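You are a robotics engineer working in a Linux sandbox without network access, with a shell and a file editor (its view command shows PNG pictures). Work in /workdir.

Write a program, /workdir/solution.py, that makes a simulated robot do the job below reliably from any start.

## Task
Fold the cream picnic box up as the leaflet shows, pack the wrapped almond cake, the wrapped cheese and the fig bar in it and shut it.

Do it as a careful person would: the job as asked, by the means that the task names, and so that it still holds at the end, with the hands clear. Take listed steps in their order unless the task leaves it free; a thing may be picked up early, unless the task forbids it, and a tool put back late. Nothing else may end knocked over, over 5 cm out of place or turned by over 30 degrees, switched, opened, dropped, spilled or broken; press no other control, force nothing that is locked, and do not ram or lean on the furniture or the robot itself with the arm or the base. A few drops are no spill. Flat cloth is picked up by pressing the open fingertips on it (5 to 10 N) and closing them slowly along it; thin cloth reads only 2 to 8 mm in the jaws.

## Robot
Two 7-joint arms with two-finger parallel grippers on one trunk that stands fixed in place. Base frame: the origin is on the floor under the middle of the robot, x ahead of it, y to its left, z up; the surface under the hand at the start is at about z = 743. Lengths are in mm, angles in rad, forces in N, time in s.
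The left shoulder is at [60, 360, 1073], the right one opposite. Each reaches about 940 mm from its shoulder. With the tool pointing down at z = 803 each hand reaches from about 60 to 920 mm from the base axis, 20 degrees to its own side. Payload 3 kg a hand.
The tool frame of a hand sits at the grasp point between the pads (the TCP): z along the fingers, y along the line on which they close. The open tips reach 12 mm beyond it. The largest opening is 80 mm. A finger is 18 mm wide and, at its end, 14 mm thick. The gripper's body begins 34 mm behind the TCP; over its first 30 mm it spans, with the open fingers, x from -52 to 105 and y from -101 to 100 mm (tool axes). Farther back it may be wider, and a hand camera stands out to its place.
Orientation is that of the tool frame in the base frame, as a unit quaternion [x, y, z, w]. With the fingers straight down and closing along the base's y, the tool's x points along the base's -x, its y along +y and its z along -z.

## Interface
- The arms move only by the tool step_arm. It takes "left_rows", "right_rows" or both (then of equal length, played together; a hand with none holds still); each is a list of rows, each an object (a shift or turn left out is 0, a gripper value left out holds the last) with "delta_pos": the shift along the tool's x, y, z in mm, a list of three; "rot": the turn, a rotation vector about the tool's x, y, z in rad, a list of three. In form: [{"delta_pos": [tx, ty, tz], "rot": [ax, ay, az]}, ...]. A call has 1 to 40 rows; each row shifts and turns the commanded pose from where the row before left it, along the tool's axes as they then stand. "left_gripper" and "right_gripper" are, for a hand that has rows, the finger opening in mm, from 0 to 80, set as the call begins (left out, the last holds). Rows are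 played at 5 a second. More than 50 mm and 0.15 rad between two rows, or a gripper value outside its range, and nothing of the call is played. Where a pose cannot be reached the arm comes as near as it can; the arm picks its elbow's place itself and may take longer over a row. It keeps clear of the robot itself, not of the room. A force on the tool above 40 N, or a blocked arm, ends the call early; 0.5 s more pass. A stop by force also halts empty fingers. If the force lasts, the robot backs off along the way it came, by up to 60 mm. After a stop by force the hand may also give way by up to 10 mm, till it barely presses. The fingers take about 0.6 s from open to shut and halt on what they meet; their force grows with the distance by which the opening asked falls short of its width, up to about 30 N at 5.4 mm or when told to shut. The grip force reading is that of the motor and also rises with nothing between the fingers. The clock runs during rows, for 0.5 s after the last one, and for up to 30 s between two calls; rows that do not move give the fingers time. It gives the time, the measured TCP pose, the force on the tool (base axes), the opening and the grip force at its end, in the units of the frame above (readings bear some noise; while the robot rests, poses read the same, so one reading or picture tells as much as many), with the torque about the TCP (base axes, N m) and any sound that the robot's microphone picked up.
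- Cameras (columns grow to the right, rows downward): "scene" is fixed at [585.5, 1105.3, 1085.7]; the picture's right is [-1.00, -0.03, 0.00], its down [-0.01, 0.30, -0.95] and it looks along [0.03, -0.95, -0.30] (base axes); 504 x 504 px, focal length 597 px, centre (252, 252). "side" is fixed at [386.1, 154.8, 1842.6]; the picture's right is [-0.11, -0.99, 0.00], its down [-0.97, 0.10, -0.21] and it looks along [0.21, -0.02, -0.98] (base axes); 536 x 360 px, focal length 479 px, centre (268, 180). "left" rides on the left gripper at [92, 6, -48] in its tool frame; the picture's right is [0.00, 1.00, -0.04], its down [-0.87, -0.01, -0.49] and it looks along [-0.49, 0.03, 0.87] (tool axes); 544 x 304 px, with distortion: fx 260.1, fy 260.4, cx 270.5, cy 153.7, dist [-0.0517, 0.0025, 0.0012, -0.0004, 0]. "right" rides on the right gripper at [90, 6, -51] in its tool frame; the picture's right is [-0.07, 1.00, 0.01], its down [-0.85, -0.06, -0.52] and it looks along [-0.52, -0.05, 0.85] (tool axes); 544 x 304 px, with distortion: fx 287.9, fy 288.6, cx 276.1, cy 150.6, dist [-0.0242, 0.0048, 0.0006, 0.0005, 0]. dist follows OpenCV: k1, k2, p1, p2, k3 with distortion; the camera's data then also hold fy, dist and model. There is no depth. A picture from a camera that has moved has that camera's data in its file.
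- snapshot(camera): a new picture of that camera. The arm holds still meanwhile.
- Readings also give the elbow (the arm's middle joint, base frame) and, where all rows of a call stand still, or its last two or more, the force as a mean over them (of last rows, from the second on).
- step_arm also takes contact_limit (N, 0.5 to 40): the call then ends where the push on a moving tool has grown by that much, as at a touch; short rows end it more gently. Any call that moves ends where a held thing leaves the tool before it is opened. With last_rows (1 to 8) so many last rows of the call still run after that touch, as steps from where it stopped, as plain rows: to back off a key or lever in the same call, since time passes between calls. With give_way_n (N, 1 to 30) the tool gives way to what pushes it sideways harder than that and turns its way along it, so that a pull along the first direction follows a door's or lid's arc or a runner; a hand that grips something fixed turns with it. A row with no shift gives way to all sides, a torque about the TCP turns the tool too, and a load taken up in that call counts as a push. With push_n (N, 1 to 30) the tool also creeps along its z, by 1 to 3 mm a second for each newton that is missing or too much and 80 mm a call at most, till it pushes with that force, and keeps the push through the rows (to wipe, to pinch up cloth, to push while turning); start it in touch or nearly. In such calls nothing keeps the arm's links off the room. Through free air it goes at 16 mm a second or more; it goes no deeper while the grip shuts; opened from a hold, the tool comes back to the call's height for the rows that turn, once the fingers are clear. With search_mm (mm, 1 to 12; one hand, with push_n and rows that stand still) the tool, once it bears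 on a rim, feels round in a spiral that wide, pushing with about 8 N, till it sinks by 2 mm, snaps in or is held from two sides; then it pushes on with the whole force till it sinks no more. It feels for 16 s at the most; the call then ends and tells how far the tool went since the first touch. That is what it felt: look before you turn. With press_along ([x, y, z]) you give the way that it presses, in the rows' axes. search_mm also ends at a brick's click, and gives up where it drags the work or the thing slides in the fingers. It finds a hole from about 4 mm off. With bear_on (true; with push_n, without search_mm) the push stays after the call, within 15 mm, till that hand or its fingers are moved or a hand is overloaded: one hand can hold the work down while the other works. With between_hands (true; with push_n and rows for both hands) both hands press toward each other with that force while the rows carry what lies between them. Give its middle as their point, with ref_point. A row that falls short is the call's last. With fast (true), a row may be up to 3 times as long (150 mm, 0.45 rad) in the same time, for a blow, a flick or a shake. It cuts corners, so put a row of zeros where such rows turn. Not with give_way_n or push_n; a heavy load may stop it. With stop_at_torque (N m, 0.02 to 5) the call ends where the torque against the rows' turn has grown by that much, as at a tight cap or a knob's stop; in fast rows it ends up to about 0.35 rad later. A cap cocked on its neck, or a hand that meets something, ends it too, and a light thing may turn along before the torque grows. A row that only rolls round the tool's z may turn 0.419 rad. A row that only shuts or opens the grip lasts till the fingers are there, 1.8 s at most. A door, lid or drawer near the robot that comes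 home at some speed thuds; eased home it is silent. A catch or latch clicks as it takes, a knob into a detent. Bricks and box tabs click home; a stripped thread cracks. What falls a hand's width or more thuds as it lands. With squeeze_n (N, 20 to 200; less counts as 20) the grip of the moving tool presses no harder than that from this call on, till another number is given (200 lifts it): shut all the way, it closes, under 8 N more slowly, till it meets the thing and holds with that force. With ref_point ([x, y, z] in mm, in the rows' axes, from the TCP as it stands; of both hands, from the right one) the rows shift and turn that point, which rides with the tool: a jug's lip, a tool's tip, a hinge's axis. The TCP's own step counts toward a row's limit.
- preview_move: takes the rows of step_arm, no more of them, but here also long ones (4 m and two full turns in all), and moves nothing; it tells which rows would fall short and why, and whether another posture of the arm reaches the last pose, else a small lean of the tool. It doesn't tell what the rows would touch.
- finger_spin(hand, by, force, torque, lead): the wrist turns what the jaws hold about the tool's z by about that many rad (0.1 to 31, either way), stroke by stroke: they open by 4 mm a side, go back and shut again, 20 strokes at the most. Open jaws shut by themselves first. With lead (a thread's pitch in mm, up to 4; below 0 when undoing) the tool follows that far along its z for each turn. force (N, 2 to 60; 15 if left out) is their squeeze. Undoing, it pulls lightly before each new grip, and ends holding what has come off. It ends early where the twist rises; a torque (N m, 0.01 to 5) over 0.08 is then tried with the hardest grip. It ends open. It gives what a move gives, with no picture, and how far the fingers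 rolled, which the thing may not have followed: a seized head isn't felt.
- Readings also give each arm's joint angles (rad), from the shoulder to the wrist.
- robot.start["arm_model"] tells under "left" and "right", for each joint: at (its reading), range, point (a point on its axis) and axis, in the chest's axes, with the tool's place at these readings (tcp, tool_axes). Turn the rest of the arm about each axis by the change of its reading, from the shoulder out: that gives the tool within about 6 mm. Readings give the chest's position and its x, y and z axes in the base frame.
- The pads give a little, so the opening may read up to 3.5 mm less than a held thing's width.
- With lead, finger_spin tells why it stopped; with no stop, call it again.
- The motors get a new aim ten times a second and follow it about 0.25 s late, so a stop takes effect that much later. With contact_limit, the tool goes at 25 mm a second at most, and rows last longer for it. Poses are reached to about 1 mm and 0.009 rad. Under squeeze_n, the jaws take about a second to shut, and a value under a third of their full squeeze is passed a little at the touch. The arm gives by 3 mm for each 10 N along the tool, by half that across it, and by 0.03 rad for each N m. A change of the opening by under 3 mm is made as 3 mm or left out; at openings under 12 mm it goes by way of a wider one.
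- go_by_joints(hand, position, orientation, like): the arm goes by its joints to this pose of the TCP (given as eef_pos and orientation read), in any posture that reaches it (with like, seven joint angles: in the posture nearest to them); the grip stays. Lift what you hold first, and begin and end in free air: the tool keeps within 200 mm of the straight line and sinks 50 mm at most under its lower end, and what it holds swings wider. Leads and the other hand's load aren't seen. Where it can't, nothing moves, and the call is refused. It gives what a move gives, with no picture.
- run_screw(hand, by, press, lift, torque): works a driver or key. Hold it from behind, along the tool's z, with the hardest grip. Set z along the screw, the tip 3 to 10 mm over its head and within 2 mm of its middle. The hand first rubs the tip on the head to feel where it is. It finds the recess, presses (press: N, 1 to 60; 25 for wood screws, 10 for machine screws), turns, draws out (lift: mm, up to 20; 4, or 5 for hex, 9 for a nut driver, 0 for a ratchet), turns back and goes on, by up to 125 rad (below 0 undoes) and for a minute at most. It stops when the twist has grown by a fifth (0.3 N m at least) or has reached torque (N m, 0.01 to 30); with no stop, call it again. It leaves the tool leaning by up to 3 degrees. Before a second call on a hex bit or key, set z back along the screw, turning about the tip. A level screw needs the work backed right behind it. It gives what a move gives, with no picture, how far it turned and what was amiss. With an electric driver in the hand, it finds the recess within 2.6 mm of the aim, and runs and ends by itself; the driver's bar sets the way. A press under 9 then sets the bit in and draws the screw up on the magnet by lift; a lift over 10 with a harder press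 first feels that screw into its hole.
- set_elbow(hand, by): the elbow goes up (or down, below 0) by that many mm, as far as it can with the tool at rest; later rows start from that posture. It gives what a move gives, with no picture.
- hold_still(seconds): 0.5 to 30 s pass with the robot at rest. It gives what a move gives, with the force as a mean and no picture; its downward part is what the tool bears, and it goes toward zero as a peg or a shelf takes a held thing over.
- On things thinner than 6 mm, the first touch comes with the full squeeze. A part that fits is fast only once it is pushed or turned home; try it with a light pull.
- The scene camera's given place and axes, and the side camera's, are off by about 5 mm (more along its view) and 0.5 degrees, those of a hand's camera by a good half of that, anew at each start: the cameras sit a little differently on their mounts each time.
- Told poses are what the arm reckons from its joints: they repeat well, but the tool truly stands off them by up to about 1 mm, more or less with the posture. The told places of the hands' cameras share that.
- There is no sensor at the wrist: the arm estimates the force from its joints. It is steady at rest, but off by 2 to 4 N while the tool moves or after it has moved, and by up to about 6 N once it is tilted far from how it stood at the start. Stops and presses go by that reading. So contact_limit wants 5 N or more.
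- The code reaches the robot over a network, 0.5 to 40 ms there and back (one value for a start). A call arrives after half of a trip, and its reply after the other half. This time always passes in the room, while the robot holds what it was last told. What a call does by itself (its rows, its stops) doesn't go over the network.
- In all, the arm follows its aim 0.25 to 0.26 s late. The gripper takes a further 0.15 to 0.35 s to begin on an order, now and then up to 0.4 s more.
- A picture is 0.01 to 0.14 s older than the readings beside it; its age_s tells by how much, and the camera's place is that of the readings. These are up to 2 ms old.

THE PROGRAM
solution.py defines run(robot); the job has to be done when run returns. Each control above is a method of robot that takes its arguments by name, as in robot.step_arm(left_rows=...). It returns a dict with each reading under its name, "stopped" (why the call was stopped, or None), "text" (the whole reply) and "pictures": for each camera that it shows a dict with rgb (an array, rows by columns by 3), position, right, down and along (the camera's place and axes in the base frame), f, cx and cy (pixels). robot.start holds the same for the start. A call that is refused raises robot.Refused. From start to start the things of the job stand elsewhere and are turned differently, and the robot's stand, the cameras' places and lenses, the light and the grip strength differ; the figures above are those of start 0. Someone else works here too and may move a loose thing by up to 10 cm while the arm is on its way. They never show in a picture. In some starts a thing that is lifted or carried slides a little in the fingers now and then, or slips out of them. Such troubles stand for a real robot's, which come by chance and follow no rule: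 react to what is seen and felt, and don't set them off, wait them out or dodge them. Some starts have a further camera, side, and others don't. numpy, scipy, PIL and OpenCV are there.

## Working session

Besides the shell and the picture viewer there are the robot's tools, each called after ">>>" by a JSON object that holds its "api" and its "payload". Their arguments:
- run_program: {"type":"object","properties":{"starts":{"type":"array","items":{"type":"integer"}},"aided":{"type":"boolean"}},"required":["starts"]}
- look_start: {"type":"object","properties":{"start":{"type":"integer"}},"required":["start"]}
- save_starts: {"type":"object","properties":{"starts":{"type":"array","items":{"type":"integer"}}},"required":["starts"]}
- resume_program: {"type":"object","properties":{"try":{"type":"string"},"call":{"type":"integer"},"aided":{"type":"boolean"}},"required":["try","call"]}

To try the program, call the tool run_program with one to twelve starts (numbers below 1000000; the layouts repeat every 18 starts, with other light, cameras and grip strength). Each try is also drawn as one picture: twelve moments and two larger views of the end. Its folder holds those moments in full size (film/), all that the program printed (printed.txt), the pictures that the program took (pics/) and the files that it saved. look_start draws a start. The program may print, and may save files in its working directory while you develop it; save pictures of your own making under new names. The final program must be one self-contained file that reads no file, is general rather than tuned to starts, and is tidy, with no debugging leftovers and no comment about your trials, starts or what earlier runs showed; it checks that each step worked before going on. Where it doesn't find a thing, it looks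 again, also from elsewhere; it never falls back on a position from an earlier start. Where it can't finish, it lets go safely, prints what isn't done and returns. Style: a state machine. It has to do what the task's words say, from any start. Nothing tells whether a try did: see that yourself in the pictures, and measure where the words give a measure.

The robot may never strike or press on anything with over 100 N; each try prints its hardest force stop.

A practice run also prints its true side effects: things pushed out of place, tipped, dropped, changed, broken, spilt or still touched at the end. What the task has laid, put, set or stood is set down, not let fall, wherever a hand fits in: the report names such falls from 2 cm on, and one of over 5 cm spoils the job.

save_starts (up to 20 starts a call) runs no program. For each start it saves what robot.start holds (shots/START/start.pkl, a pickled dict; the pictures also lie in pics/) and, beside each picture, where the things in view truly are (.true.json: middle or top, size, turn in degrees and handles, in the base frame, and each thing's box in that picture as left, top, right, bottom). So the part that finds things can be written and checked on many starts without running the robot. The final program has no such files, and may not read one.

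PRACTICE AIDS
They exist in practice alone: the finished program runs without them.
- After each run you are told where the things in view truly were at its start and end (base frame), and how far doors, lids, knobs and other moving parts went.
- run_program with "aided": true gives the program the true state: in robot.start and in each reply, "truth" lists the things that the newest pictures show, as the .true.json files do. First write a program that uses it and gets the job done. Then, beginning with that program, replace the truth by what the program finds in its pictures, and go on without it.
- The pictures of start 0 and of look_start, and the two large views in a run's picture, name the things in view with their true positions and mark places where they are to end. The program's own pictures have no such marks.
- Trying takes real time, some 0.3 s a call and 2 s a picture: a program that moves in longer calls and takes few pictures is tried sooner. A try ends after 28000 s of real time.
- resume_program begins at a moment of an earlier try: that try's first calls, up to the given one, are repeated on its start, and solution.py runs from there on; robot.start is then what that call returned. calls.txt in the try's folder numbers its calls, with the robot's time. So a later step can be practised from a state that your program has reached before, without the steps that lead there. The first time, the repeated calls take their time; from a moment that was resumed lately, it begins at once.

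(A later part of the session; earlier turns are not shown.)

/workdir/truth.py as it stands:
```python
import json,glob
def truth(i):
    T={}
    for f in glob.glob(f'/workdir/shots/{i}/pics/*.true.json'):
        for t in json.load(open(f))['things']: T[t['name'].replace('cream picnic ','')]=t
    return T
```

```bash
cd /workdir; python3 -c "
from truth import *
names=set()
for i in range(18):
    T=truth(i); names|=set(T)
    b=T['box']; B=T.get('picnic serving board',{}); print(i,b['centre'],b['size'],b['yaw'],'| board',B.get('centre'),B.get('yaw'),'|',*[(T[n]['centre'][:2],T[n]['yaw']) for n in ['wrapped almond cake','wrapped cheese','fig bar'] if n in T])
print(names)
T=truth(1)
for n,t in T.items():
    t.pop('box',0);t.pop('name');print(n,t)
"
```

```text
0 [586.0, 234.0, 744.0] [193.0, 203.0, 3.0] 11.0 | board [594.0, -148.0, 748.0] 143.0 | ([550.0, -223.0], -33.0) ([589.0, -130.0], -19.0) ([636.0, -75.0], -31.0)
1 [617.0, 280.0, 751.0] [193.0, 203.0, 3.0] 8.0 | board [667.0, -130.0, 755.0] 74.0 | ([674.0, -123.0], 47.0) ([594.0, -99.0], -101.0) ([744.0, -165.0], -103.0)
2 [593.0, 171.0, 748.0] [193.0, 203.0, 3.0] 9.0 | board [638.0, -172.0, 752.0] 95.0 | ([553.0, -179.0], 14.0) ([643.0, -174.0], -87.0) ([727.0, -145.0], 78.0)
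3 [482.0, 212.0, 741.0] [193.0, 203.0, 3.0] 6.0 | board [510.0, -172.0, 744.0] 50.0 | ([440.0, -116.0], -125.0) ([520.0, -169.0], -46.0) ([561.0, -233.0], -134.0)
4 [516.0, 189.0, 735.0] [193.0, 203.0, 3.0] 22.0 | board [586.0, -198.0, 739.0] -153.0 | ([623.0, -272.0], 115.0) ([594.0, -185.0], 20.0) ([540.0, -117.0], 28.0)
5 [572.0, 84.0, 740.0] [193.0, 203.0, 3.0] 5.0 | board [618.0, -367.0, 744.0] -88.0 | ([694.0, -378.0], 104.0) ([599.0, -372.0], -83.0) ([537.0, -355.0], 90.0)
6 [578.0, 199.0, 746.0] [193.0, 203.0, 3.0] 4.0 | board [757.0, -183.0, 750.0] -28.0 | ([797.0, -108.0], -141.0) ([764.0, -190.0], -178.0) ([725.0, -266.0], 125.0)
7 [533.0, 279.0, 743.0] [193.0, 203.0, 3.0] 11.0 | board None None | ([710.0, -35.0], -173.0) ([749.0, -134.0], -37.0) ([773.0, -204.0], 40.0)
8 [568.0, 99.0, 734.0] [193.0, 203.0, 3.0] 54.0 | board [543.0, -235.0, 738.0] 91.0 | ([467.0, -218.0], 70.0) ([536.0, -253.0], 157.0) ([605.0, -256.0], 101.0)
9 [612.0, 226.0, 740.0] [193.0, 203.0, 3.0] -3.0 | board None None | ([647.0, -68.0], -86.0) ([621.0, -148.0], 172.0) ([568.0, -217.0], -17.0)
10 [609.0, 181.0, 740.0] [193.0, 203.0, 3.0] 21.0 | board [724.0, -228.0, 744.0] 70.0 | ([656.0, -187.0], -118.0) ([735.0, -225.0], 151.0) ([791.0, -267.0], -125.0)
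11 [653.0, 129.0, 746.0] [193.0, 203.0, 3.0] -4.0 | board [565.0, -167.0, 750.0] -103.0 | ([628.0, -186.0], 3.0) ([541.0, -159.0], 78.0) ([461.0, -142.0], 71.0)
12 [651.0, 251.0, 745.0] [193.0, 203.0, 3.0] 10.0 | board [671.0, -119.0, 749.0] 133.0 | ([603.0, -173.0], -34.0) ([654.0, -97.0], -88.0) ([735.0, -69.0], 129.0)
13 [675.0, 243.0, 738.0] [193.0, 203.0, 3.0] 18.0 | board [650.0, -179.0, 743.0] -32.0 | ([669.0, -98.0], -37.0) ([644.0, -168.0], 147.0) ([592.0, -243.0], -28.0)
14 [536.0, 297.0, 741.0] [193.0, 203.0, 3.0] 13.0 | board [644.0, -157.0, 745.0] -92.0 | ([739.0, -172.0], -89.0) ([652.0, -138.0], -37.0) ([570.0, -145.0], -53.0)
15 [526.0, 208.0, 742.0] [193.0, 203.0, 3.0] 16.0 | board [625.0, -125.0, 745.0] 83.0 | ([539.0, -115.0], -19.0) ([628.0, -109.0], 72.0) ([705.0, -109.0], 117.0)
16 [630.0, 238.0, 744.0] [193.0, 203.0, 3.0] -27.0 | board [597.0, -168.0, 748.0] 165.0 | ([569.0, -249.0], -129.0) ([597.0, -168.0], -15.0) ([611.0, -111.0], 174.0)
17 [499.0, 102.0, 745.0] [193.0, 203.0, 3.0] 29.0 | board [689.0, -265.0, 749.0] -102.0 | ([771.0, -287.0], 87.0) ([701.0, -257.0], 98.0) ([628.0, -272.0], 82.0)
{'box left lid wing', 'picnic box leaflet', 'box wall top', 'box front wall', 'box inside', 'fig bar', 'box left side', 'box right front ear', 'box lid', 'box', 'box lid flap', 'box left front ear', 'box left back ear', 'box right lid wing', 'wrapped cheese', 'box right back ear', 'picnic serving board', 'box inner wall', 'wrapped almond cake', 'box right side', 'box back wall'}
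box {'centre': [617.0, 280.0, 751.0], 'size': [193.0, 203.0, 3.0], 'yaw': 8.0, 'tilt': 0, 'foot_top_z': [749.0, 752.0]}
wrapped almond cake {'centre': [674.0, -123.0, 771.0], 'size': [82.0, 48.0, 21.0], 'yaw': 47.0, 'tilt': 0, 'foot_top_z': [761.0, 782.0]}
box inside {'top': [617.0, 282.0, 752.0], 'size': [166.0, 166.0], 'yaw': 8.0}
wrapped cheese {'centre': [594.0, -99.0, 770.0], 'size': [73.0, 45.0, 19.0], 'yaw': -101.0, 'tilt': 0, 'foot_top_z': [761.0, 780.0]}
fig bar {'centre': [744.0, -165.0, 770.0], 'size': [98.0, 31.0, 18.0], 'yaw': -103.0, 'tilt': 0, 'foot_top_z': [761.0, 779.0]}
box left side {'centre': [496.0, 264.0, 751.0], 'moves': 'turns', 'axis': [-0.13, 0.99, 0.0], 'pivot': [521.0, 267.0, 751.0], 'now': 0.0, 'shut_open': [90.0, 0.0]}
picnic serving board {'centre': [667.0, -130.0, 755.0], 'size': [150.0, 234.0, 11.0], 'yaw': 74.0, 'tilt': 0, 'foot_top_z': [749.0, 761.0]}
box left front ear {'centre': [513.0, 137.0, 751.0], 'handles': [[526.0, 116.0, 751.0]], 'moves': 'turns', 'axis': [-0.99, -0.13, 0.0], 'pivot': [508.0, 166.0, 751.0], 'now': -0.0, 'shut_open': [90.0, 0.0]}
box left back ear {'centre': [479.0, 389.0, 751.0], 'handles': [[487.0, 412.0, 751.0]], 'moves': 'turns', 'axis': [0.99, 0.13, 0.0], 'pivot': [482.0, 361.0, 751.0], 'now': 0.0, 'shut_open': [90.0, 0.0]}
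box front wall {'centre': [634.0, 154.0, 751.0], 'moves': 'turns', 'axis': [-0.99, -0.13, 0.0], 'pivot': [630.0, 179.0, 751.0], 'now': -0.0, 'shut_open': [90.0, 0.0]}
box back wall {'centre': [600.0, 406.0, 751.0], 'moves': 'turns', 'axis': [0.99, 0.13, 0.0], 'pivot': [604.0, 381.0, 751.0], 'now': -0.0, 'shut_open': [90.0, 0.0]}
box wall top {'centre': [638.0, 125.0, 751.0], 'moves': 'turns', 'axis': [-0.99, -0.13, 0.0], 'pivot': [637.0, 129.0, 751.0], 'now': -0.0, 'shut_open': [90.0, 0.0]}
box inner wall {'centre': [641.0, 97.0, 751.0], 'handles': [[644.0, 80.0, 751.0]], 'moves': 'turns', 'axis': [-0.99, -0.13, 0.0], 'pivot': [638.0, 122.0, 751.0], 'now': 0.0, 'shut_open': [90.0, 0.0]}
box left lid wing {'centre': [472.0, 516.0, 751.0], 'handles': [[456.0, 525.0, 751.0]], 'moves': 'turns', 'axis': [-0.13, 0.99, 0.0], 'pivot': [493.0, 515.0, 751.0], 'now': 0.0, 'shut_open': [90.0, 0.0]}
box right side {'centre': [738.0, 296.0, 751.0], 'moves': 'turns', 'axis': [0.13, -0.99, 0.0], 'pivot': [713.0, 293.0, 751.0], 'now': 0.0, 'shut_open': [90.0, 0.0]}
box lid {'centre': [584.0, 527.0, 751.0], 'moves': 'turns', 'axis': [0.99, 0.13, 0.0], 'pivot': [597.0, 431.0, 751.0], 'now': 0.0, 'shut_open': [90.0, 0.0]}
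```

```bash
cd /workdir; python3 -c "
from truth import *
import numpy as np
acc={}
for i in range(18):
    T=truth(i)
    b=T['box']; a=np.radians(b['yaw']); R=np.array([[np.cos(a),-np.sin(a),0],[np.sin(a),np.cos(a),0],[0,0,1]]); c=np.array(b['centre'])
    if 'picnic box leaflet' in T: L=T['picnic box leaflet']; print(i,L['centre'],L['size'],L['yaw'],L['tilt'],L['foot_top_z'], 'rel',np.round(R.T@(np.array(L['centre'])-c)))
    for n,t in T.items():
        if n.startswith('box ') and 'pivot' in t:
            for k in ['centre','pivot','handles']:
                if k in t: acc.setdefault((n,k),[]).append(R.T@(np.array(t[k]).ravel()-c))
for k,v in sorted(acc.items()): print(k,len(v),np.round(np.mean(v,0),1),np.round(np.std(v,0),1))
"
```

```text
10 [942.0, 191.0, 871.0] [420.0, 193.0, 265.0] -98.0 0 [738.0, 1004.0] rel [ 314. -110.  131.]
('box back wall', 'centre') 18 [  0.2 127.3   0. ] [0.8 0.3 0. ]
('box back wall', 'pivot') 18 [1.000e-01 1.015e+02 0.000e+00] [0.8 0.4 0. ]
('box front wall', 'centre') 18 [-1.000e-01 -1.272e+02  0.000e+00] [0.7 0.4 0. ]
('box front wall', 'pivot') 18 [  -0.2 -101.6    0. ] [0.6 0.4 0. ]
('box inner wall', 'centre') 12 [  -0.3 -184.3    0. ] [1.1 0.4 0. ]
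('box inner wall', 'handles') 12 [  -0.3 -201.5    0. ] [1.1 0.4 0. ]
('box inner wall', 'pivot') 12 [  -0.3 -159.3    0. ] [0.8 0.3 0. ]
('box left back ear', 'centre') 16 [-121.9  126.9    0. ] [0.9 0.8 0. ]
('box left back ear', 'handles') 16 [-111.4  148.8    0. ] [1.  0.7 0. ]
('box left back ear', 'pivot') 16 [-122.7   98.4    0. ] [0.7 0.8 0. ]
('box left front ear', 'centre') 13 [-122.2 -127.4    0. ] [0.7 0.8 0. ]
('box left front ear', 'handles') 13 [-112.1 -150.     0. ] [0.8 0.7 0. ]
('box left front ear', 'pivot') 13 [-122.9  -98.     0. ] [0.5 0.7 0. ]
('box left lid wing', 'centre') 7 [-111.2  253.2    0. ] [1.3 0.8 0. ]
('box left lid wing', 'handles') 7 [-125.9  264.7    0. ] [1.2 0.8 0. ]
('box left lid wing', 'pivot') 7 [-90.8 249.8   0. ] [1.3 0.7 0. ]
('box left side', 'centre') 18 [-122.2    0.3    0. ] [0.3 0.8 0. ]
('box left side', 'pivot') 18 [-96.5   0.2   0. ] [0.4 0.8 0. ]
('box lid', 'centre') 10 [  0.7 249.2   0. ] [1.2 0.4 0. ]
('box lid', 'pivot') 10 [  0.6 152.4   0. ] [0.8 0.4 0. ]
('box lid flap', 'centre') 1 [ -1.6 366.8   0. ] [0. 0. 0.]
('box lid flap', 'handles') 1 [ -1.6 379.9   0. ] [0. 0. 0.]
('box lid flap', 'pivot') 1 [ -2.  345.6   0. ] [0. 0. 0.]
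('box right back ear', 'centre') 16 [122.  126.6   0. ] [0.7 0.8 0. ]
('box right back ear', 'handles') 16 [117.7 148.7   0. ] [0.7 0.7 0. ]
('box right back ear', 'pivot') 16 [122.7  98.1   0. ] [0.6 0.7 0. ]
('box right front ear', 'centre') 13 [ 122.  -127.4    0. ] [0.8 0.7 0. ]
('box right front ear', 'handles') 13 [ 117.8 -150.1    0. ] [0.9 0.7 0. ]
('box right front ear', 'pivot') 13 [122.7 -98.3   0. ] [0.8 0.7 0. ]
('box right lid wing', 'centre') 7 [112.5 252.5   0. ] [1.  0.3 0. ]
('box right lid wing', 'handles') 7 [127.3 264.1   0. ] [1.2 0.6 0. ]
('box right lid wing', 'pivot') 7 [ 92.2 249.4   0. ] [0.9 0.6 0. ]
('box right side', 'centre') 18 [122.1  -0.3   0. ] [0.3 0.8 0. ]
('box right side', 'pivot') 18 [96.5 -0.1  0. ] [0.3 0.5 0. ]
('box wall top', 'centre') 14 [  -0.4 -156.1    0. ] [0.9 0.3 0. ]
('box wall top', 'pivot') 14 [  -0.5 -152.5    0. ] [0.9 0.3 0. ]
```

```bash
cd /workdir; cat > lib0.py <<'E'
import numpy as np, cv2, pickle
from scipy.spatial.transform import Rotation as Rot
from scipy.spatial.transform import Slerp

def unit(v):
    v=np.asarray(v,float); return v/np.linalg.norm(v)
def rot(axis,deg):
    return Rot.from_rotvec(unit(axis)*np.radians(deg)).as_matrix()
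X,Y,Z=np.eye(3)
DOWN=np.diag([-1.,1.,-1.])
class Arms:
    def __init__(s,robot):
        s.r=robot; s.last=robot.start; s.cmd={}
        for h in ('left','right'): s.sync(h)
    def pose(s,h):
        return np.array(s.last[h+'_eef_pos'],float),Rot.from_quat(s.last[h+'_orientation']).as_matrix()
    def sync(s,h): s.cmd[h]=s.pose(h)
    def move(s,step=30,ang=0.12,**k):
        goals={h:k.pop(h) for h in ('left','right') if h in k}
        n=1
        for h,(p,R) in goals.items():
            p0,R0=s.cmd[h]
            n=max(n,int(np.ceil(np.linalg.norm(p-p0)/step)),int(np.ceil(Rot.from_matrix(R0.T@R).magnitude()/ang)))
        paths={}
        for h,(p,R) in goals.items():
            p0,R0=s.cmd[h]; rv=Rot.from_matrix(R0.T@R).as_rotvec()
            paths[h]=[(p0+(np.array(p)-p0)*i/n,R0@Rot.from_rotvec(rv*i/n).as_matrix()) for i in range(1,n+1)]
        return s.play(paths,**k)
    def play(s,paths,**k):
        n=len(next(iter(paths.values())))
        for a in range(0,n,40):
            args=dict(k)
            for h,P in paths.items():
                rows=[]; p0,R0=s.cmd[h]
                for p,R in P[a:a+40]:
                    rows.append({'delta_pos':(R0.T@(p-p0)).tolist(),'rot':Rot.from_matrix(R0.T@R).as_rotvec().tolist()}); p0,R0=p,R
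                args[h+'_rows']=rows; s.cmd[h]=(p0,R0)
            s.last=s.r.step_arm(**args)
            if s.last['stopped']:
                print('STOP',s.last['stopped'])
                for h in paths: s.sync(h)
                break
        return s.last
E
cat > t1.py <<'E'
def run(robot):
    A=Arms(robot); shots=[]
    def snap(c):
        p=robot.snapshot(camera=c)['pictures'][c]; shots.append(p)
    Rl=rot(Z,-8)@rot(Y,-32)@DOWN
    c=np.array([942,191,871.]); ex=rot(Z,-8)@X; ey=rot(Z,-8)@Y
    r=A.move(left=(c-ex*230+Z*130,Rl)); print(r['text'],list(r.keys()),list(r['pictures'])); snap('left')
    for dz,dx in ((165,65),(90,105),(25,145)):
        for dy in (150,50,-50,-150):
            A.move(left=(c-ex*dx+Z*dz+ey*dy,Rl)); snap('left')
            print(A.cmd['left'][0],A.pose('left')[0])
    r=A.move(left=(c-ex*230+Z*130,Rl))
    b=np.array([609,181,740.]); Rb=rot(Z,21)
    for y in (-150,0,150,330):
        for x in (60,-110):
            A.move(left=(b+Rb@np.array([x,y,100]),Rb@DOWN)); snap('left')
    pickle.dump(shots,open('shots.pkl','wb'))
    print(robot.preview_move(left_rows=[{'delta_pos':[0,0,-50],'rot':[0,1.0,0]}]))
E
cat lib0.py t1.py > solution.py
```

```text
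(no output)
```

>>> {"api": "run_program", "payload": {"starts": [10], "aided": true}}

```text
start 10: the program ran to its end; ended at 45 s after 44 calls; force stops 0; side effects: none; picture: runs/002_start10/film.png
truly, at the start (base frame, mm): cream picnic box middle [609.0, 181.0, 740.0], turned 21.0 degrees; wrapped almond cake middle [656.0, -187.0, 760.0], turned -118.0 degrees; cream picnic box inside top [608.0, 182.0, 741.0], turned 21.0 degrees; wrapped cheese middle [735.0, -225.0, 759.0], turned 151.0 degrees; fig bar middle [791.0, -267.0, 758.0], turned -125.0 degrees; picnic serving board middle [724.0, -228.0, 744.0], turned 70.0 degrees; cream picnic box right side middle [723.0, 224.0, 740.0], turned to 0.0 degrees (shut 90.0, open 0.0); cream picnic box front wall middle [654.0, 62.0, 740.0], turned to -0.0 degrees (shut 90.0, open 0.0); cream picnic box right front ear middle [768.0, 105.0, 740.0], turned to -0.0 degrees (shut 90.0, open 0.0); cream picnic box wall top middle [664.0, 35.0, 740.0], turned to -0.0 degrees (shut 90.0, open 0.0); cream picnic box inner wall middle [674.0, 8.0, 740.0], turned to 0.0 degrees (shut 90.0, open 0.0); picnic box leaflet middle [942.0, 191.0, 871.0], turned -98.0 degrees; cream picnic box left side middle [495.0, 138.0, 740.0], turned to 0.0 degrees (shut 90.0, open 0.0); cream picnic box back wall middle [564.0, 300.0, 740.0], turned to -0.0 degrees (shut 90.0, open 0.0); cream picnic box right back ear middle [678.0, 342.0, 740.0], turned to 0.0 degrees (shut 90.0, open 0.0); cream picnic box left front ear middle [540.0, 18.0, 740.0], turned to -0.0 degrees (shut 90.0, open 0.0)
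truly, at the end (base frame, mm): cream picnic box middle [609.0, 181.0, 740.0], turned 21.0 degrees; wrapped almond cake middle [656.0, -187.0, 760.0], turned -118.0 degrees; cream picnic box inside top [608.0, 182.0, 741.0], turned 21.0 degrees; wrapped cheese middle [735.0, -225.0, 759.0], turned 151.0 degrees; fig bar middle [791.0, -267.0, 758.0], turned -125.0 degrees; cream picnic box left lid wing middle [415.0, 378.0, 740.0], turned to 0.0 degrees (shut 90.0, open 0.0); cream picnic box lid flap middle [479.0, 524.0, 740.0], turned to 0.0 degrees (shut 90.0, open 0.0); cream picnic box lid middle [521.0, 414.0, 740.0], turned to 0.0 degrees (shut 90.0, open 0.0); cream picnic box left back ear middle [450.0, 256.0, 740.0], turned to 0.0 degrees (shut 90.0, open 0.0); cream picnic box back wall middle [564.0, 300.0, 740.0], turned to -0.0 degrees (shut 90.0, open 0.0); cream picnic box right lid wing middle [625.0, 457.0, 740.0], turned to 0.0 degrees (shut 90.0, open 0.0); cream picnic box right back ear middle [678.0, 342.0, 740.0], turned to 0.0 degrees (shut 90.0, open 0.0); picnic serving board middle [724.0, -228.0, 744.0], turned 70.0 degrees; cream picnic box left side middle [495.0, 138.0, 740.0], turned to 0.0 degrees (shut 90.0, open 0.0); cream picnic box left front ear middle [540.0, 18.0, 740.0], turned to -0.0 degrees (shut 90.0, open 0.0); cream picnic box right side middle [723.0, 224.0, 740.0], turned to 0.0 degrees (shut 90.0, open 0.0)
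truly, parts that move: cream picnic box right side turns from 90 (shut) to 0 (open) degrees: 0 at the start, 0 to 0 on the way, 0 at the end; cream picnic box front wall turns from 90 (shut) to 0 (open) degrees: -0 at the start, -0 to -0 on the way, -0 at the end; cream picnic box right front ear turns from 90 (shut) to 0 (open) degrees: -0 at the start, -0 to -0 on the way, -0 at the end; cream picnic box wall top turns from 90 (shut) to 0 (open) degrees: -0 at the start, -0 to -0 on the way, -0 at the end; cream picnic box inner wall turns from 90 (shut) to 0 (open) degrees: 0 at the start, 0 to 0 on the way, 0 at the end; cream picnic box left side turns from 90 (shut) to 0 (open) degrees: 0 at the start, 0 to 0 on the way, 0 at the end; cream picnic box back wall turns from 90 (shut) to 0 (open) degrees: -0 at the start, -0 to -0 on the way, -0 at the end; cream picnic box right back ear turns from 90 (shut) to 0 (open) degrees: 0 at the start, 0 to 0 on the way, 0 at the end
65.0, 40.0, 19.0], 'yaw': 151.0, 'tilt': 0, 'foot_top_z': [750.0, 768.0]}, {'name': 'fig bar', 'centre': [791.0, -267.0, 758.0], 'size': [97.0, 31.0, 17.0], 'yaw': -125.0, 'tilt': 0, 'foot_top_z': [750.0, 767.0]}, {'name': 'cream picnic box left lid wing', 'centre': [415.0, 378.0, 740.0], 'handles': [[397.0, 383.0, 740.0]], 'moves': 'turns', 'axis': [-0.35, 0.94, 0.0], 'pivot': [435.0, 382.0, 740.0], 'now': 0.0, 'shut_open': [90.0, 0.0]}, {'name': 'cream picnic box lid flap', 'centre': [479.0, 524.0, 740.0], 'handles': [[474.0, 537.0, 740.0]], 'moves': 'turns', 'axis': [0.94, 0.35, 0.0], 'pivot': [487.0, 504.0, 740.0], 'now': 0.0, 'shut_open': [90.0, 0.0]}, {'name': 'cream picnic box lid', 'centre': [521.0, 414.0, 740.0], 'moves': 'turns', 'axis': [0.94, 0.35, 0.0], 'pivot': [555.0, 324.0, 740.0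], 'now': 0.0, 'shut_open': [90.0, 0.0]}, {'name': 'cream picnic box left back ear', 'centre': [450.0, 256.0, 740.0], 'handles': [[452.0, 280.0, 740.0]], 'moves': 'turns', 'axis': [0.94, 0.35, 0.0], 'pivot': [459.0, 229.0, 740.0], 'now': 0.0, 'shut_open': [90.0, 0.0]}, {'name': 'cream picnic box back wall', 'centre': [564.0, 300.0, 740.0], 'moves': 'turns', 'axis': [0.94, 0.35, 0.0], 'pivot': [573.0, 276.0, 740.0], 'now': -0.0, 'shut_open': [90.0, 0.0]}, {'name': 'cream picnic box right lid wing', 'centre': [625.0, 457.0, 740.0], 'handles': [[634.0, 473.0, 740.0]], 'moves': 'turns', 'axis': [0.35, -0.94, 0.0], 'pivot': [607.0, 447.0, 740.0], 'now': 0.0, 'shut_open': [90.0, 0.0]}, {'name': 'cream picnic box right back ear', 'centre': [678.0, 342.0, 740.0], 'handles': [[666.0, 362.0, 740.0]], 'moves': 'turns', 'axis': [0.94, 0.35, 0.0], 'pivot': [689.0, 316.0, 740.0], 'now': 0.0, 'shut_open': [90.0, 0.0]}, {'name': 'picnic serving board', 'centre': [724.0, -228.0, 744.0], 'size': [152.0, 244.0, 11.0], 'yaw': 70.0, 'tilt': 0, 'foot_top_z': [738.0, 750.0]}, {'name': 'cream picnic box left side', 'centre': [495.0, 138.0, 740.0], 'moves': 'turns', 'axis': [-0.35, 0.94, 0.0], 'pivot': [519.0, 147.0, 740.0], 'now': 0.0, 'shut_open': [90.0, 0.0]}, {'name': 'cream picnic box left front ear', 'centre': [540.0, 18.0, 740.0], 'handles': [[557.0, 1.0, 740.0]], 'moves': 'turns', 'axis': [-0.94, -0.35, 0.0], 'pivot': [529.0, 46.0, 740.0], 'now': -0.0, 'shut_open': [90.0, 0.0]}, {'name': 'cream picnic box right side', 'centre': [723.0, 224.0, 740.0], 'moves': 'turns', 'axis': [0.35, -0.94, 0.0], 'pivot': [699.0, 215.0, 740.0], 'now': 0.0, 'shut_open': [90.0, 0.0]}], 'pictures': {}}
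```

```bash
cd /workdir; ls runs/002_start10 runs/002_start10/film; cut -c1-400 runs/002_start10/printed.txt | tail -42 | grep -v "^right_\|^chest"; head -5 runs/002_start10/calls.txt; python3 -c "
import pickle,cv2,numpy as np
S=pickle.load(open('runs/002_start10/shots.pkl','rb'))
I=[s['rgb'][::-1,::-1,::-1] for s in S]
cv2.imwrite('v/a.png',cv2.resize(I[0],None,fx=2.5,fy=2.5,interpolation=cv2.INTER_CUBIC))
cv2.imwrite('v/b.png',np.vstack([np.hstack(I[1+4*r:5+4*r]) for r in range(3)]))
"
```

```text
runs/002_start10:
calls.txt
film
film.png
pics
printed.txt
shots.pkl
solution.py

runs/002_start10/film:
00_0s.png
01_6s.png
02_6s.png
03_11s.png
04_16s.png
05_22s.png
06_22s.png
07_28s.png
08_34s.png
09_40s.png
10_40s.png
11_45s.png
t: 1.5
left_eef_pos: [714.3, 223.7, 1001.0]
left_orientation: [0.068, 0.959, -0.02, 0.274]
left_ft_force: [0.4, -0.7, 4.0]
left_moment: [0.04, 0.15, 0.16]
left_finger_gap: 80.0
left_gripper_force: 0.0
left_joint angles: [0.15, 0.269, 0.044, 2.124, -0.175, 0.197, 0.209]
left_elbow: [221.1, 331.9, 1356.0]
left joints allow a turn about the tool's z of: [4.538, -2.793]
[ 898.50854068  348.58646187 1036.        ] [ 898.1  348.  1037. ]
[ 884.59123058  249.559655   1036.        ] [ 884.6  249.6 1036.9]
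[ 870.67392048  150.53284813 1036.        ] [ 871.4  150.4 1036.3]
[ 856.75661039   51.50604125 1036.        ] [ 856.7   52.2 1036.9]
[858.89781793 354.15338591 961.        ] [859.4 354.2 960.9]
[844.98050783 255.12657904 961.        ] [845.1 255.8 960.7]
[831.06319773 156.09977216 961.        ] [831.3 156.5 960.5]
[817.14588764  57.07296529 961.        ] [817.1  58.3 960.7]
[819.28709518 359.72030995 896.        ] [819.6 359.9 895.7]
[805.36978508 260.69350308 896.        ] [806.3 262.3 895.3]
[791.45247498 161.6666962  896.        ] [792.3 163.  895.2]
[777.53516489  62.63988933 896.        ] [778.   64.2 895.6]
{'stopped': None, 'text': 'every row is in reach', 'every row is in reach': '', 'truth': [{'name': 'cream picnic box', 'centre': [609.0, 181.0, 740.0], 'size': [193.0, 203.0, 3.0], 'yaw': 21.0, 'tilt': 0, 'foot_top_z': [738.0, 741.0]}, {'name': 'wrapped almond cake', 'centre': [656.0, -187.0, 760.0], 'size': [88.0, 52.0, 20.0], 'yaw': -118.0, 'tilt': 0, 'foot_top_z': [750.0, 770.0]}, {'name': 'cre
1 1.5 s step_arm
2 1.6 s snapshot
3 4.5 s step_arm
4 4.5 s snapshot
5 5.8 s step_arm
```

View /workdir/v/a.png

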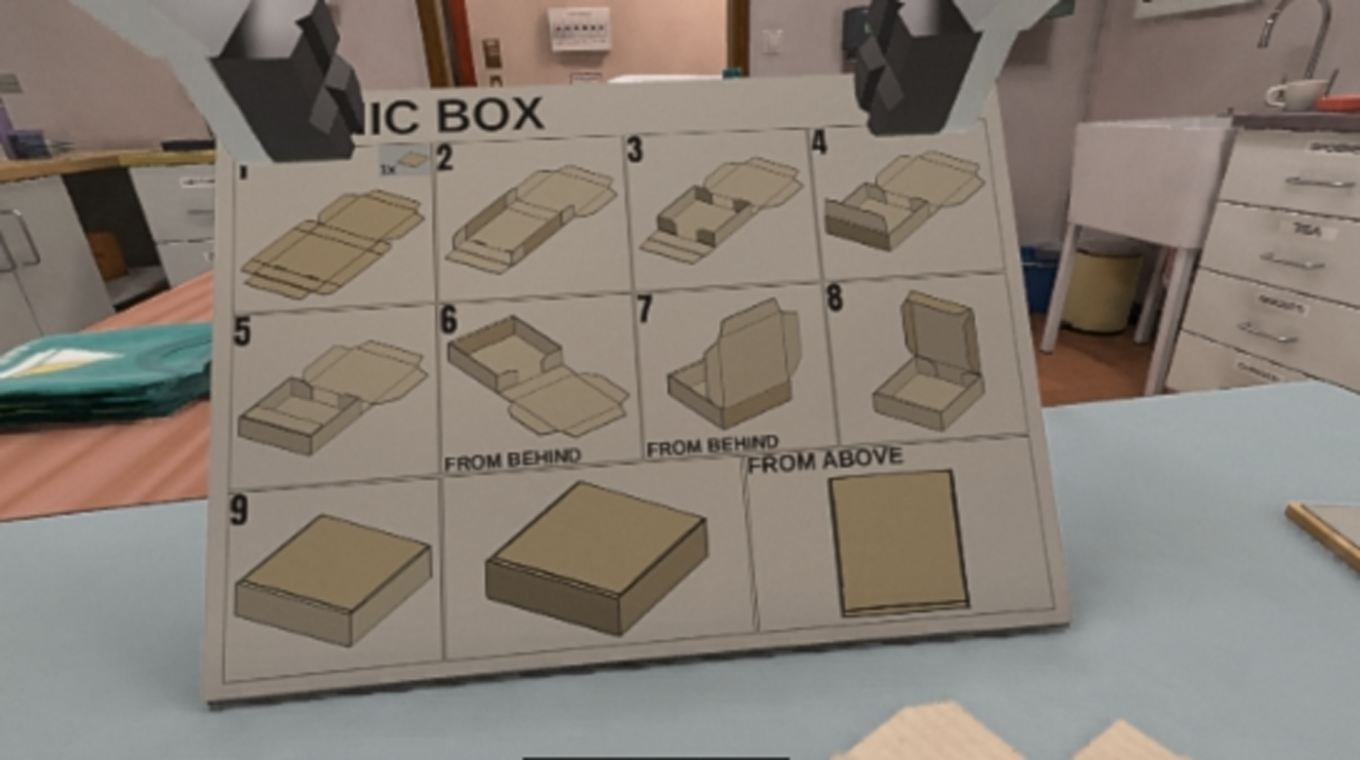

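View /workdir/v/b.png

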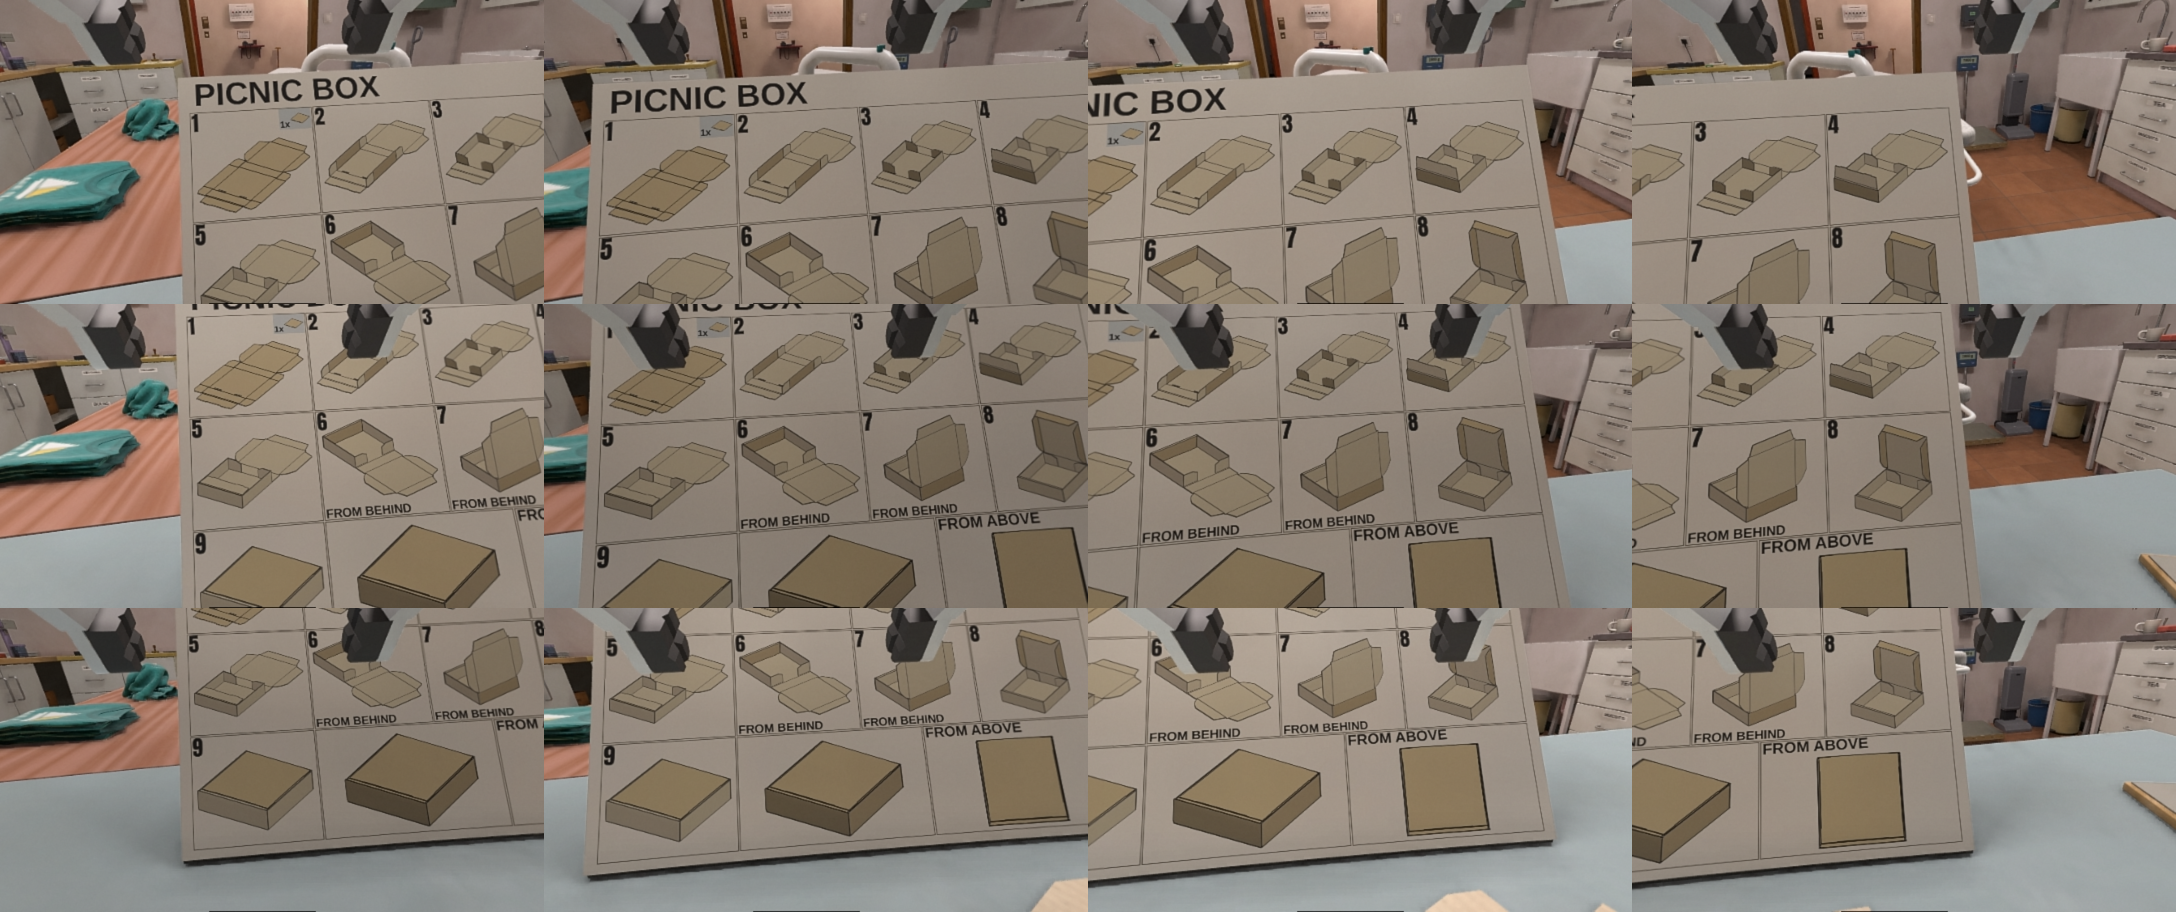

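```bash
cd /workdir; cat > cam.py <<'E'
import numpy as np, cv2
def project(pic,P):
    d=np.asarray(P,float)-pic['position']
    z=d@np.array(pic['along']); z=np.where(z>1,z,np.nan)
    x=d@np.array(pic['right'])/z; y=d@np.array(pic['down'])/z
    if 'dist' in pic:
        k1,k2,p1,p2,k3=pic['dist']; r2=x*x+y*y
        r2=np.where(r2<2.5,r2,np.nan)
        g=1+r2*(k1+r2*(k2+r2*k3))
        x,y=x*g+2*p1*x*y+p2*(r2+2*x*x),y*g+p1*(r2+2*y*y)+2*p2*x*y
    return np.stack([pic['cx']+pic['f']*x,pic['cy']+pic.get('fy',pic['f'])*y],-1)
E
python3 -c "
import pickle,cv2,numpy as np
from cam import *
from lib0 import *
S=pickle.load(open('runs/002_start10/shots.pkl','rb'))[13:]
b=np.array([609,181,741.3]); Rb=rot(Z,21)
s=3
ys=np.arange(-230,410,1/s); xs=np.arange(-165,165,1/s)
YY,XX=np.meshgrid(ys,xs); P=b+np.stack([XX,YY,0*XX],-1)@Rb.T
best=np.full(XX.shape,1e9); out=np.zeros(XX.shape+(3,),np.uint8)
for p in S:
    uv=np.nan_to_num(project(p,P),nan=-99).astype(np.float32)-0.5
    ok=(uv[...,0]>3)&(uv[...,0]<540)&(uv[...,1]>3)&(uv[...,1]<240)
    d=np.where(ok,np.linalg.norm(P-p['position'],axis=-1),1e10)
    im=cv2.remap(p['rgb'],uv[...,0],uv[...,1],cv2.INTER_CUBIC)
    m=d<best; out[m]=im[m]; best[m]=d[m]
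out=out[:,:,::-1].copy()
for y in range(-220,410,20):
  for x in range(-160,165,20): cv2.circle(out,(int((y+230)*s),int((x+165)*s)),1,(0,0,255),-1)
  cv2.putText(out,str(y),(int((y+230)*s)-12,12),0,0.35,(0,0,0))
for x in range(-160,165,20): cv2.putText(out,str(x),(0,int((x+165)*s)+4),0,0.35,(0,0,0))
cv2.imwrite('v/a.png',out)
"
```

```text
(no output)
```

View /workdir/v/a.png

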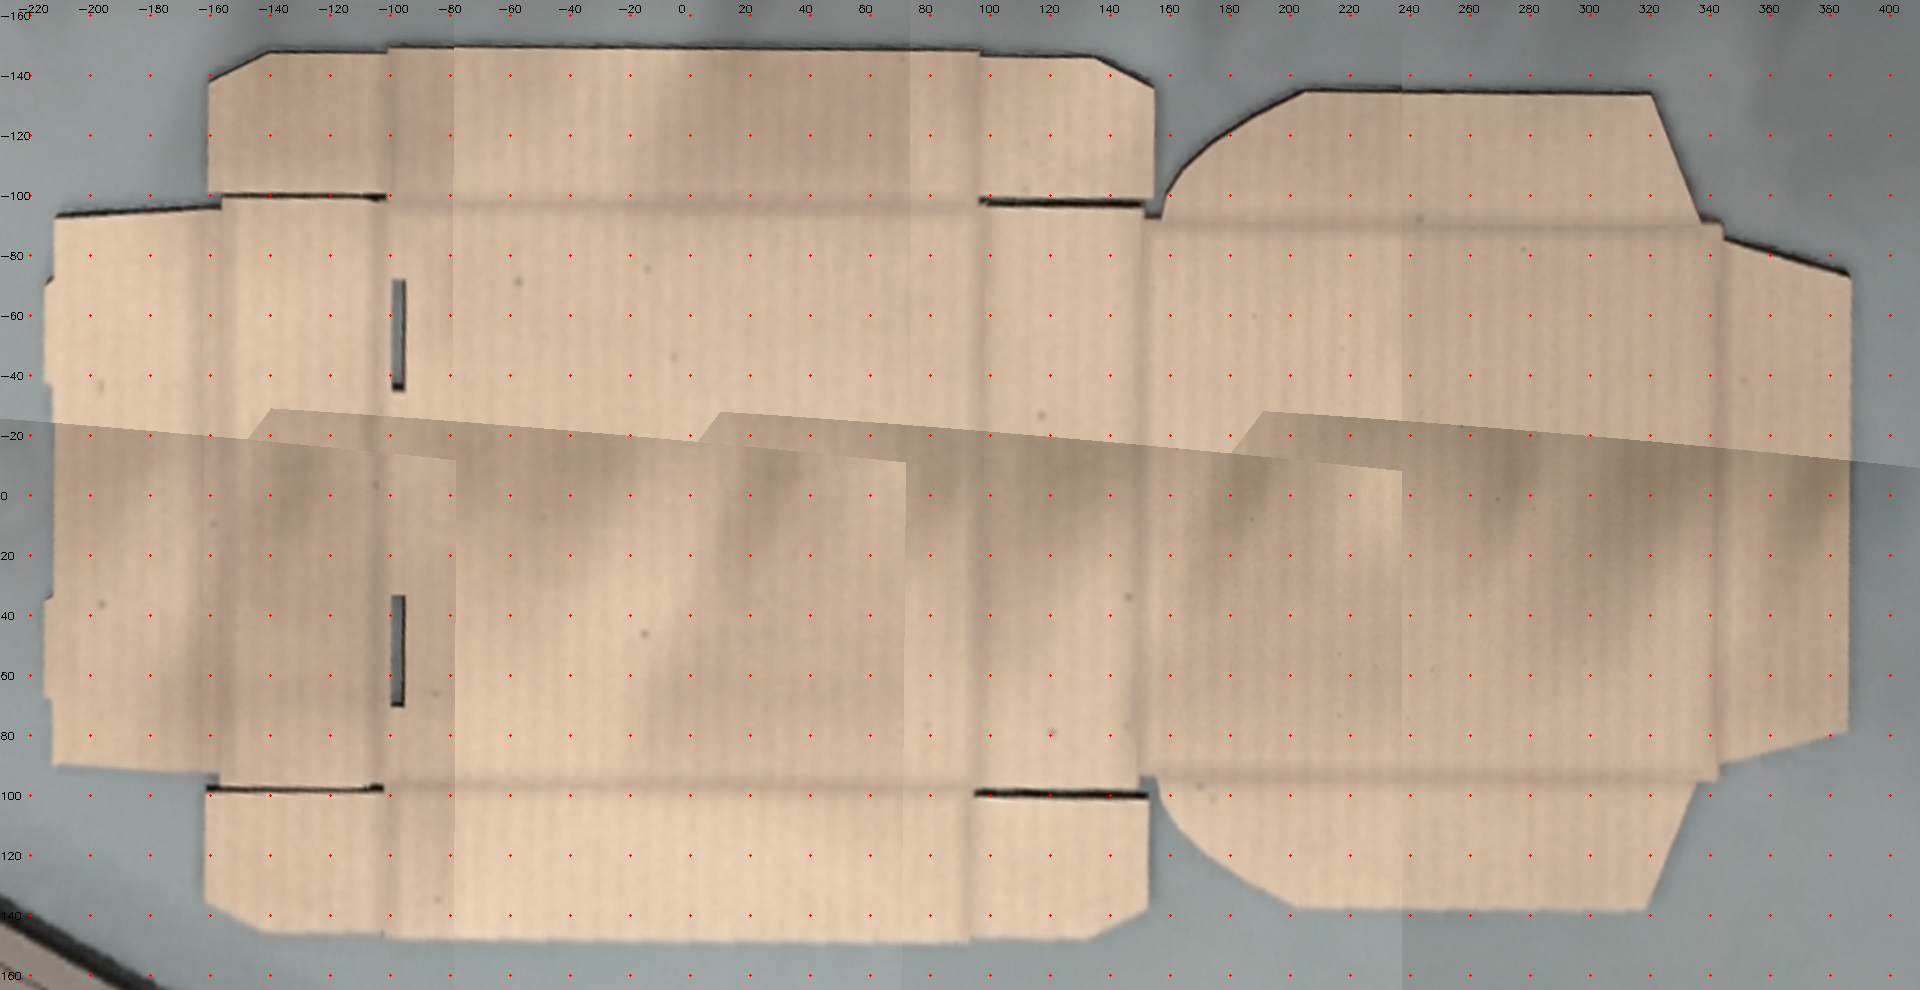

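View /workdir/runs/002_start10/film.png

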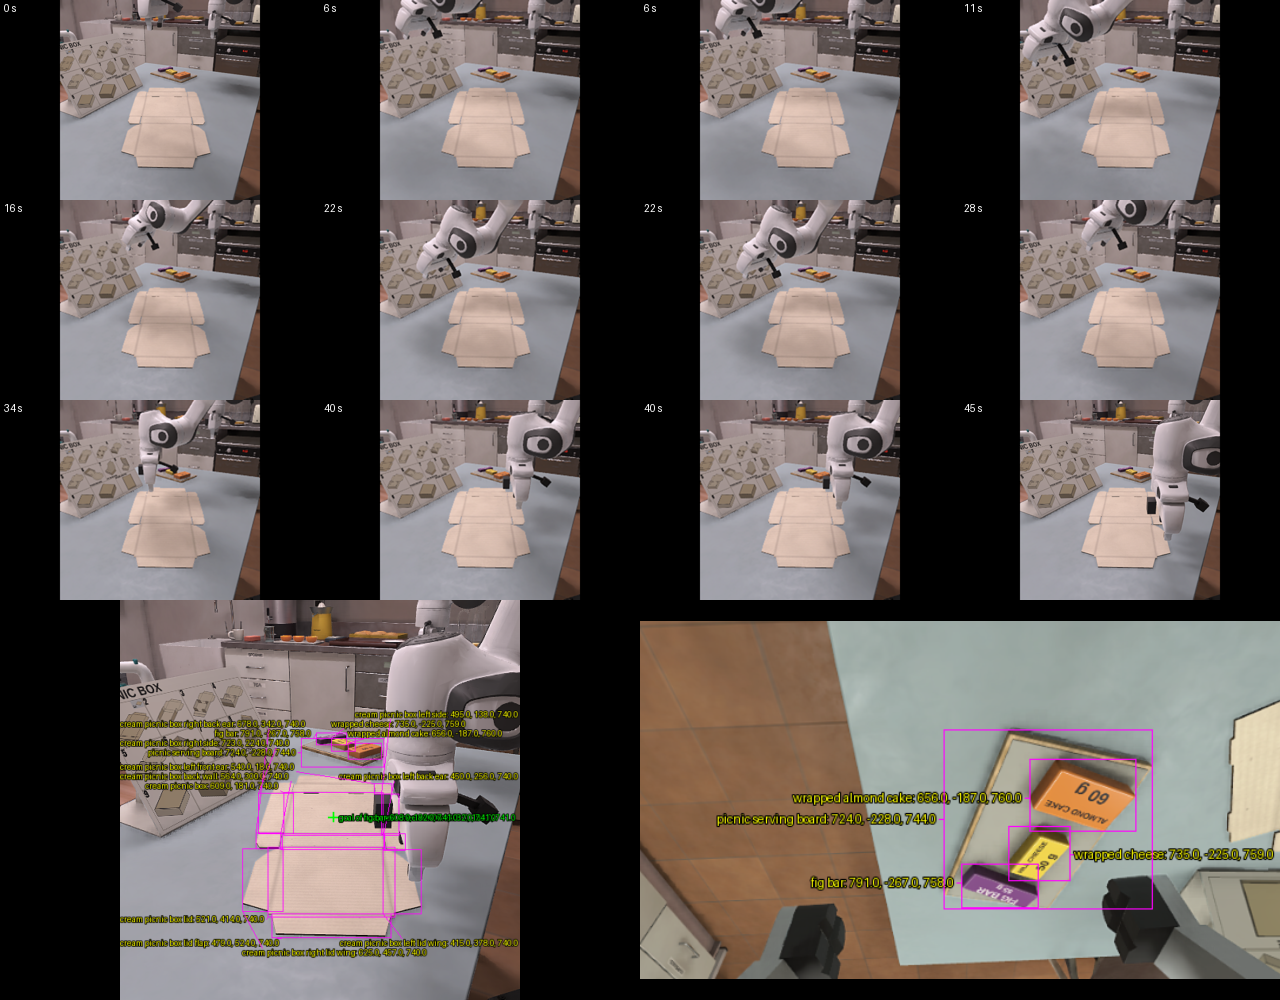

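```bash
cd /workdir; pip list 2>/dev/null | head -40; which gcc g++ cc; cat > t2.py <<'E'
def run(robot):
    A=Arms(robot); shots=[]
    def snap(c):
        r=robot.snapshot(camera=c); p=r['pictures'][c]; p['L']=A.pose('left'); p['R']=A.pose('right'); shots.append(p)
    # right camera looks along +y horizontally
    Rr=rot(Z,90)@rot(Y,-60)@DOWN
    A.move(right=(np.array([500,-30,1090.]),Rr),left=(np.array([500,150,960.]),DOWN))
    print(A.last['text'])
    snap('right')
    A.move(left=(np.array([500,150,960.]),rot(Z,-90)@DOWN)); snap('right')
    A.move(left=(np.array([500,150,960.]),rot(Z,-90)@DOWN),left_gripper=0); robot.hold_still(seconds=1); snap('right')
    A.move(left=(np.array([500,120,990.]),rot(X,-80)@DOWN)); snap('right')
    A.move(left=(np.array([500,150,960.]),DOWN))
    Rr=rot(Z,90)@rot(Y,-10)@DOWN
    A.move(right=(np.array([500,-30,1000.]),Rr))
    A.move(left=(np.array([500,120,950.]),rot(X,-90)@DOWN))
    A.move(left=(np.array([500,-85,950.]),rot(X,-110)@DOWN)); snap('right')
    print(A.last['text'])
    A.move(left=(np.array([500,120,950.]),rot(X,-90)@DOWN))
    A.move(left=(np.array([500,120,950.]),rot(X,-90)@rot(Z,90)@DOWN))
    A.move(left=(np.array([500,-85,965.]),rot(X,-110)@rot(Z,90)@DOWN)); snap('right')
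    print(A.last['text'])
    pickle.dump(shots,open('shots.pkl','wb'))
E
cat lib0.py t2.py > solution.py
```

```text
which: no gcc in (/usr/local/sbin:/usr/local/bin:/usr/sbin:/usr/bin:/sbin:/bin)
which: no g++ in (/usr/local/sbin:/usr/local/bin:/usr/sbin:/usr/bin:/sbin:/bin)
which: no cc in (/usr/local/sbin:/usr/local/bin:/usr/sbin:/usr/bin:/sbin:/bin)
```

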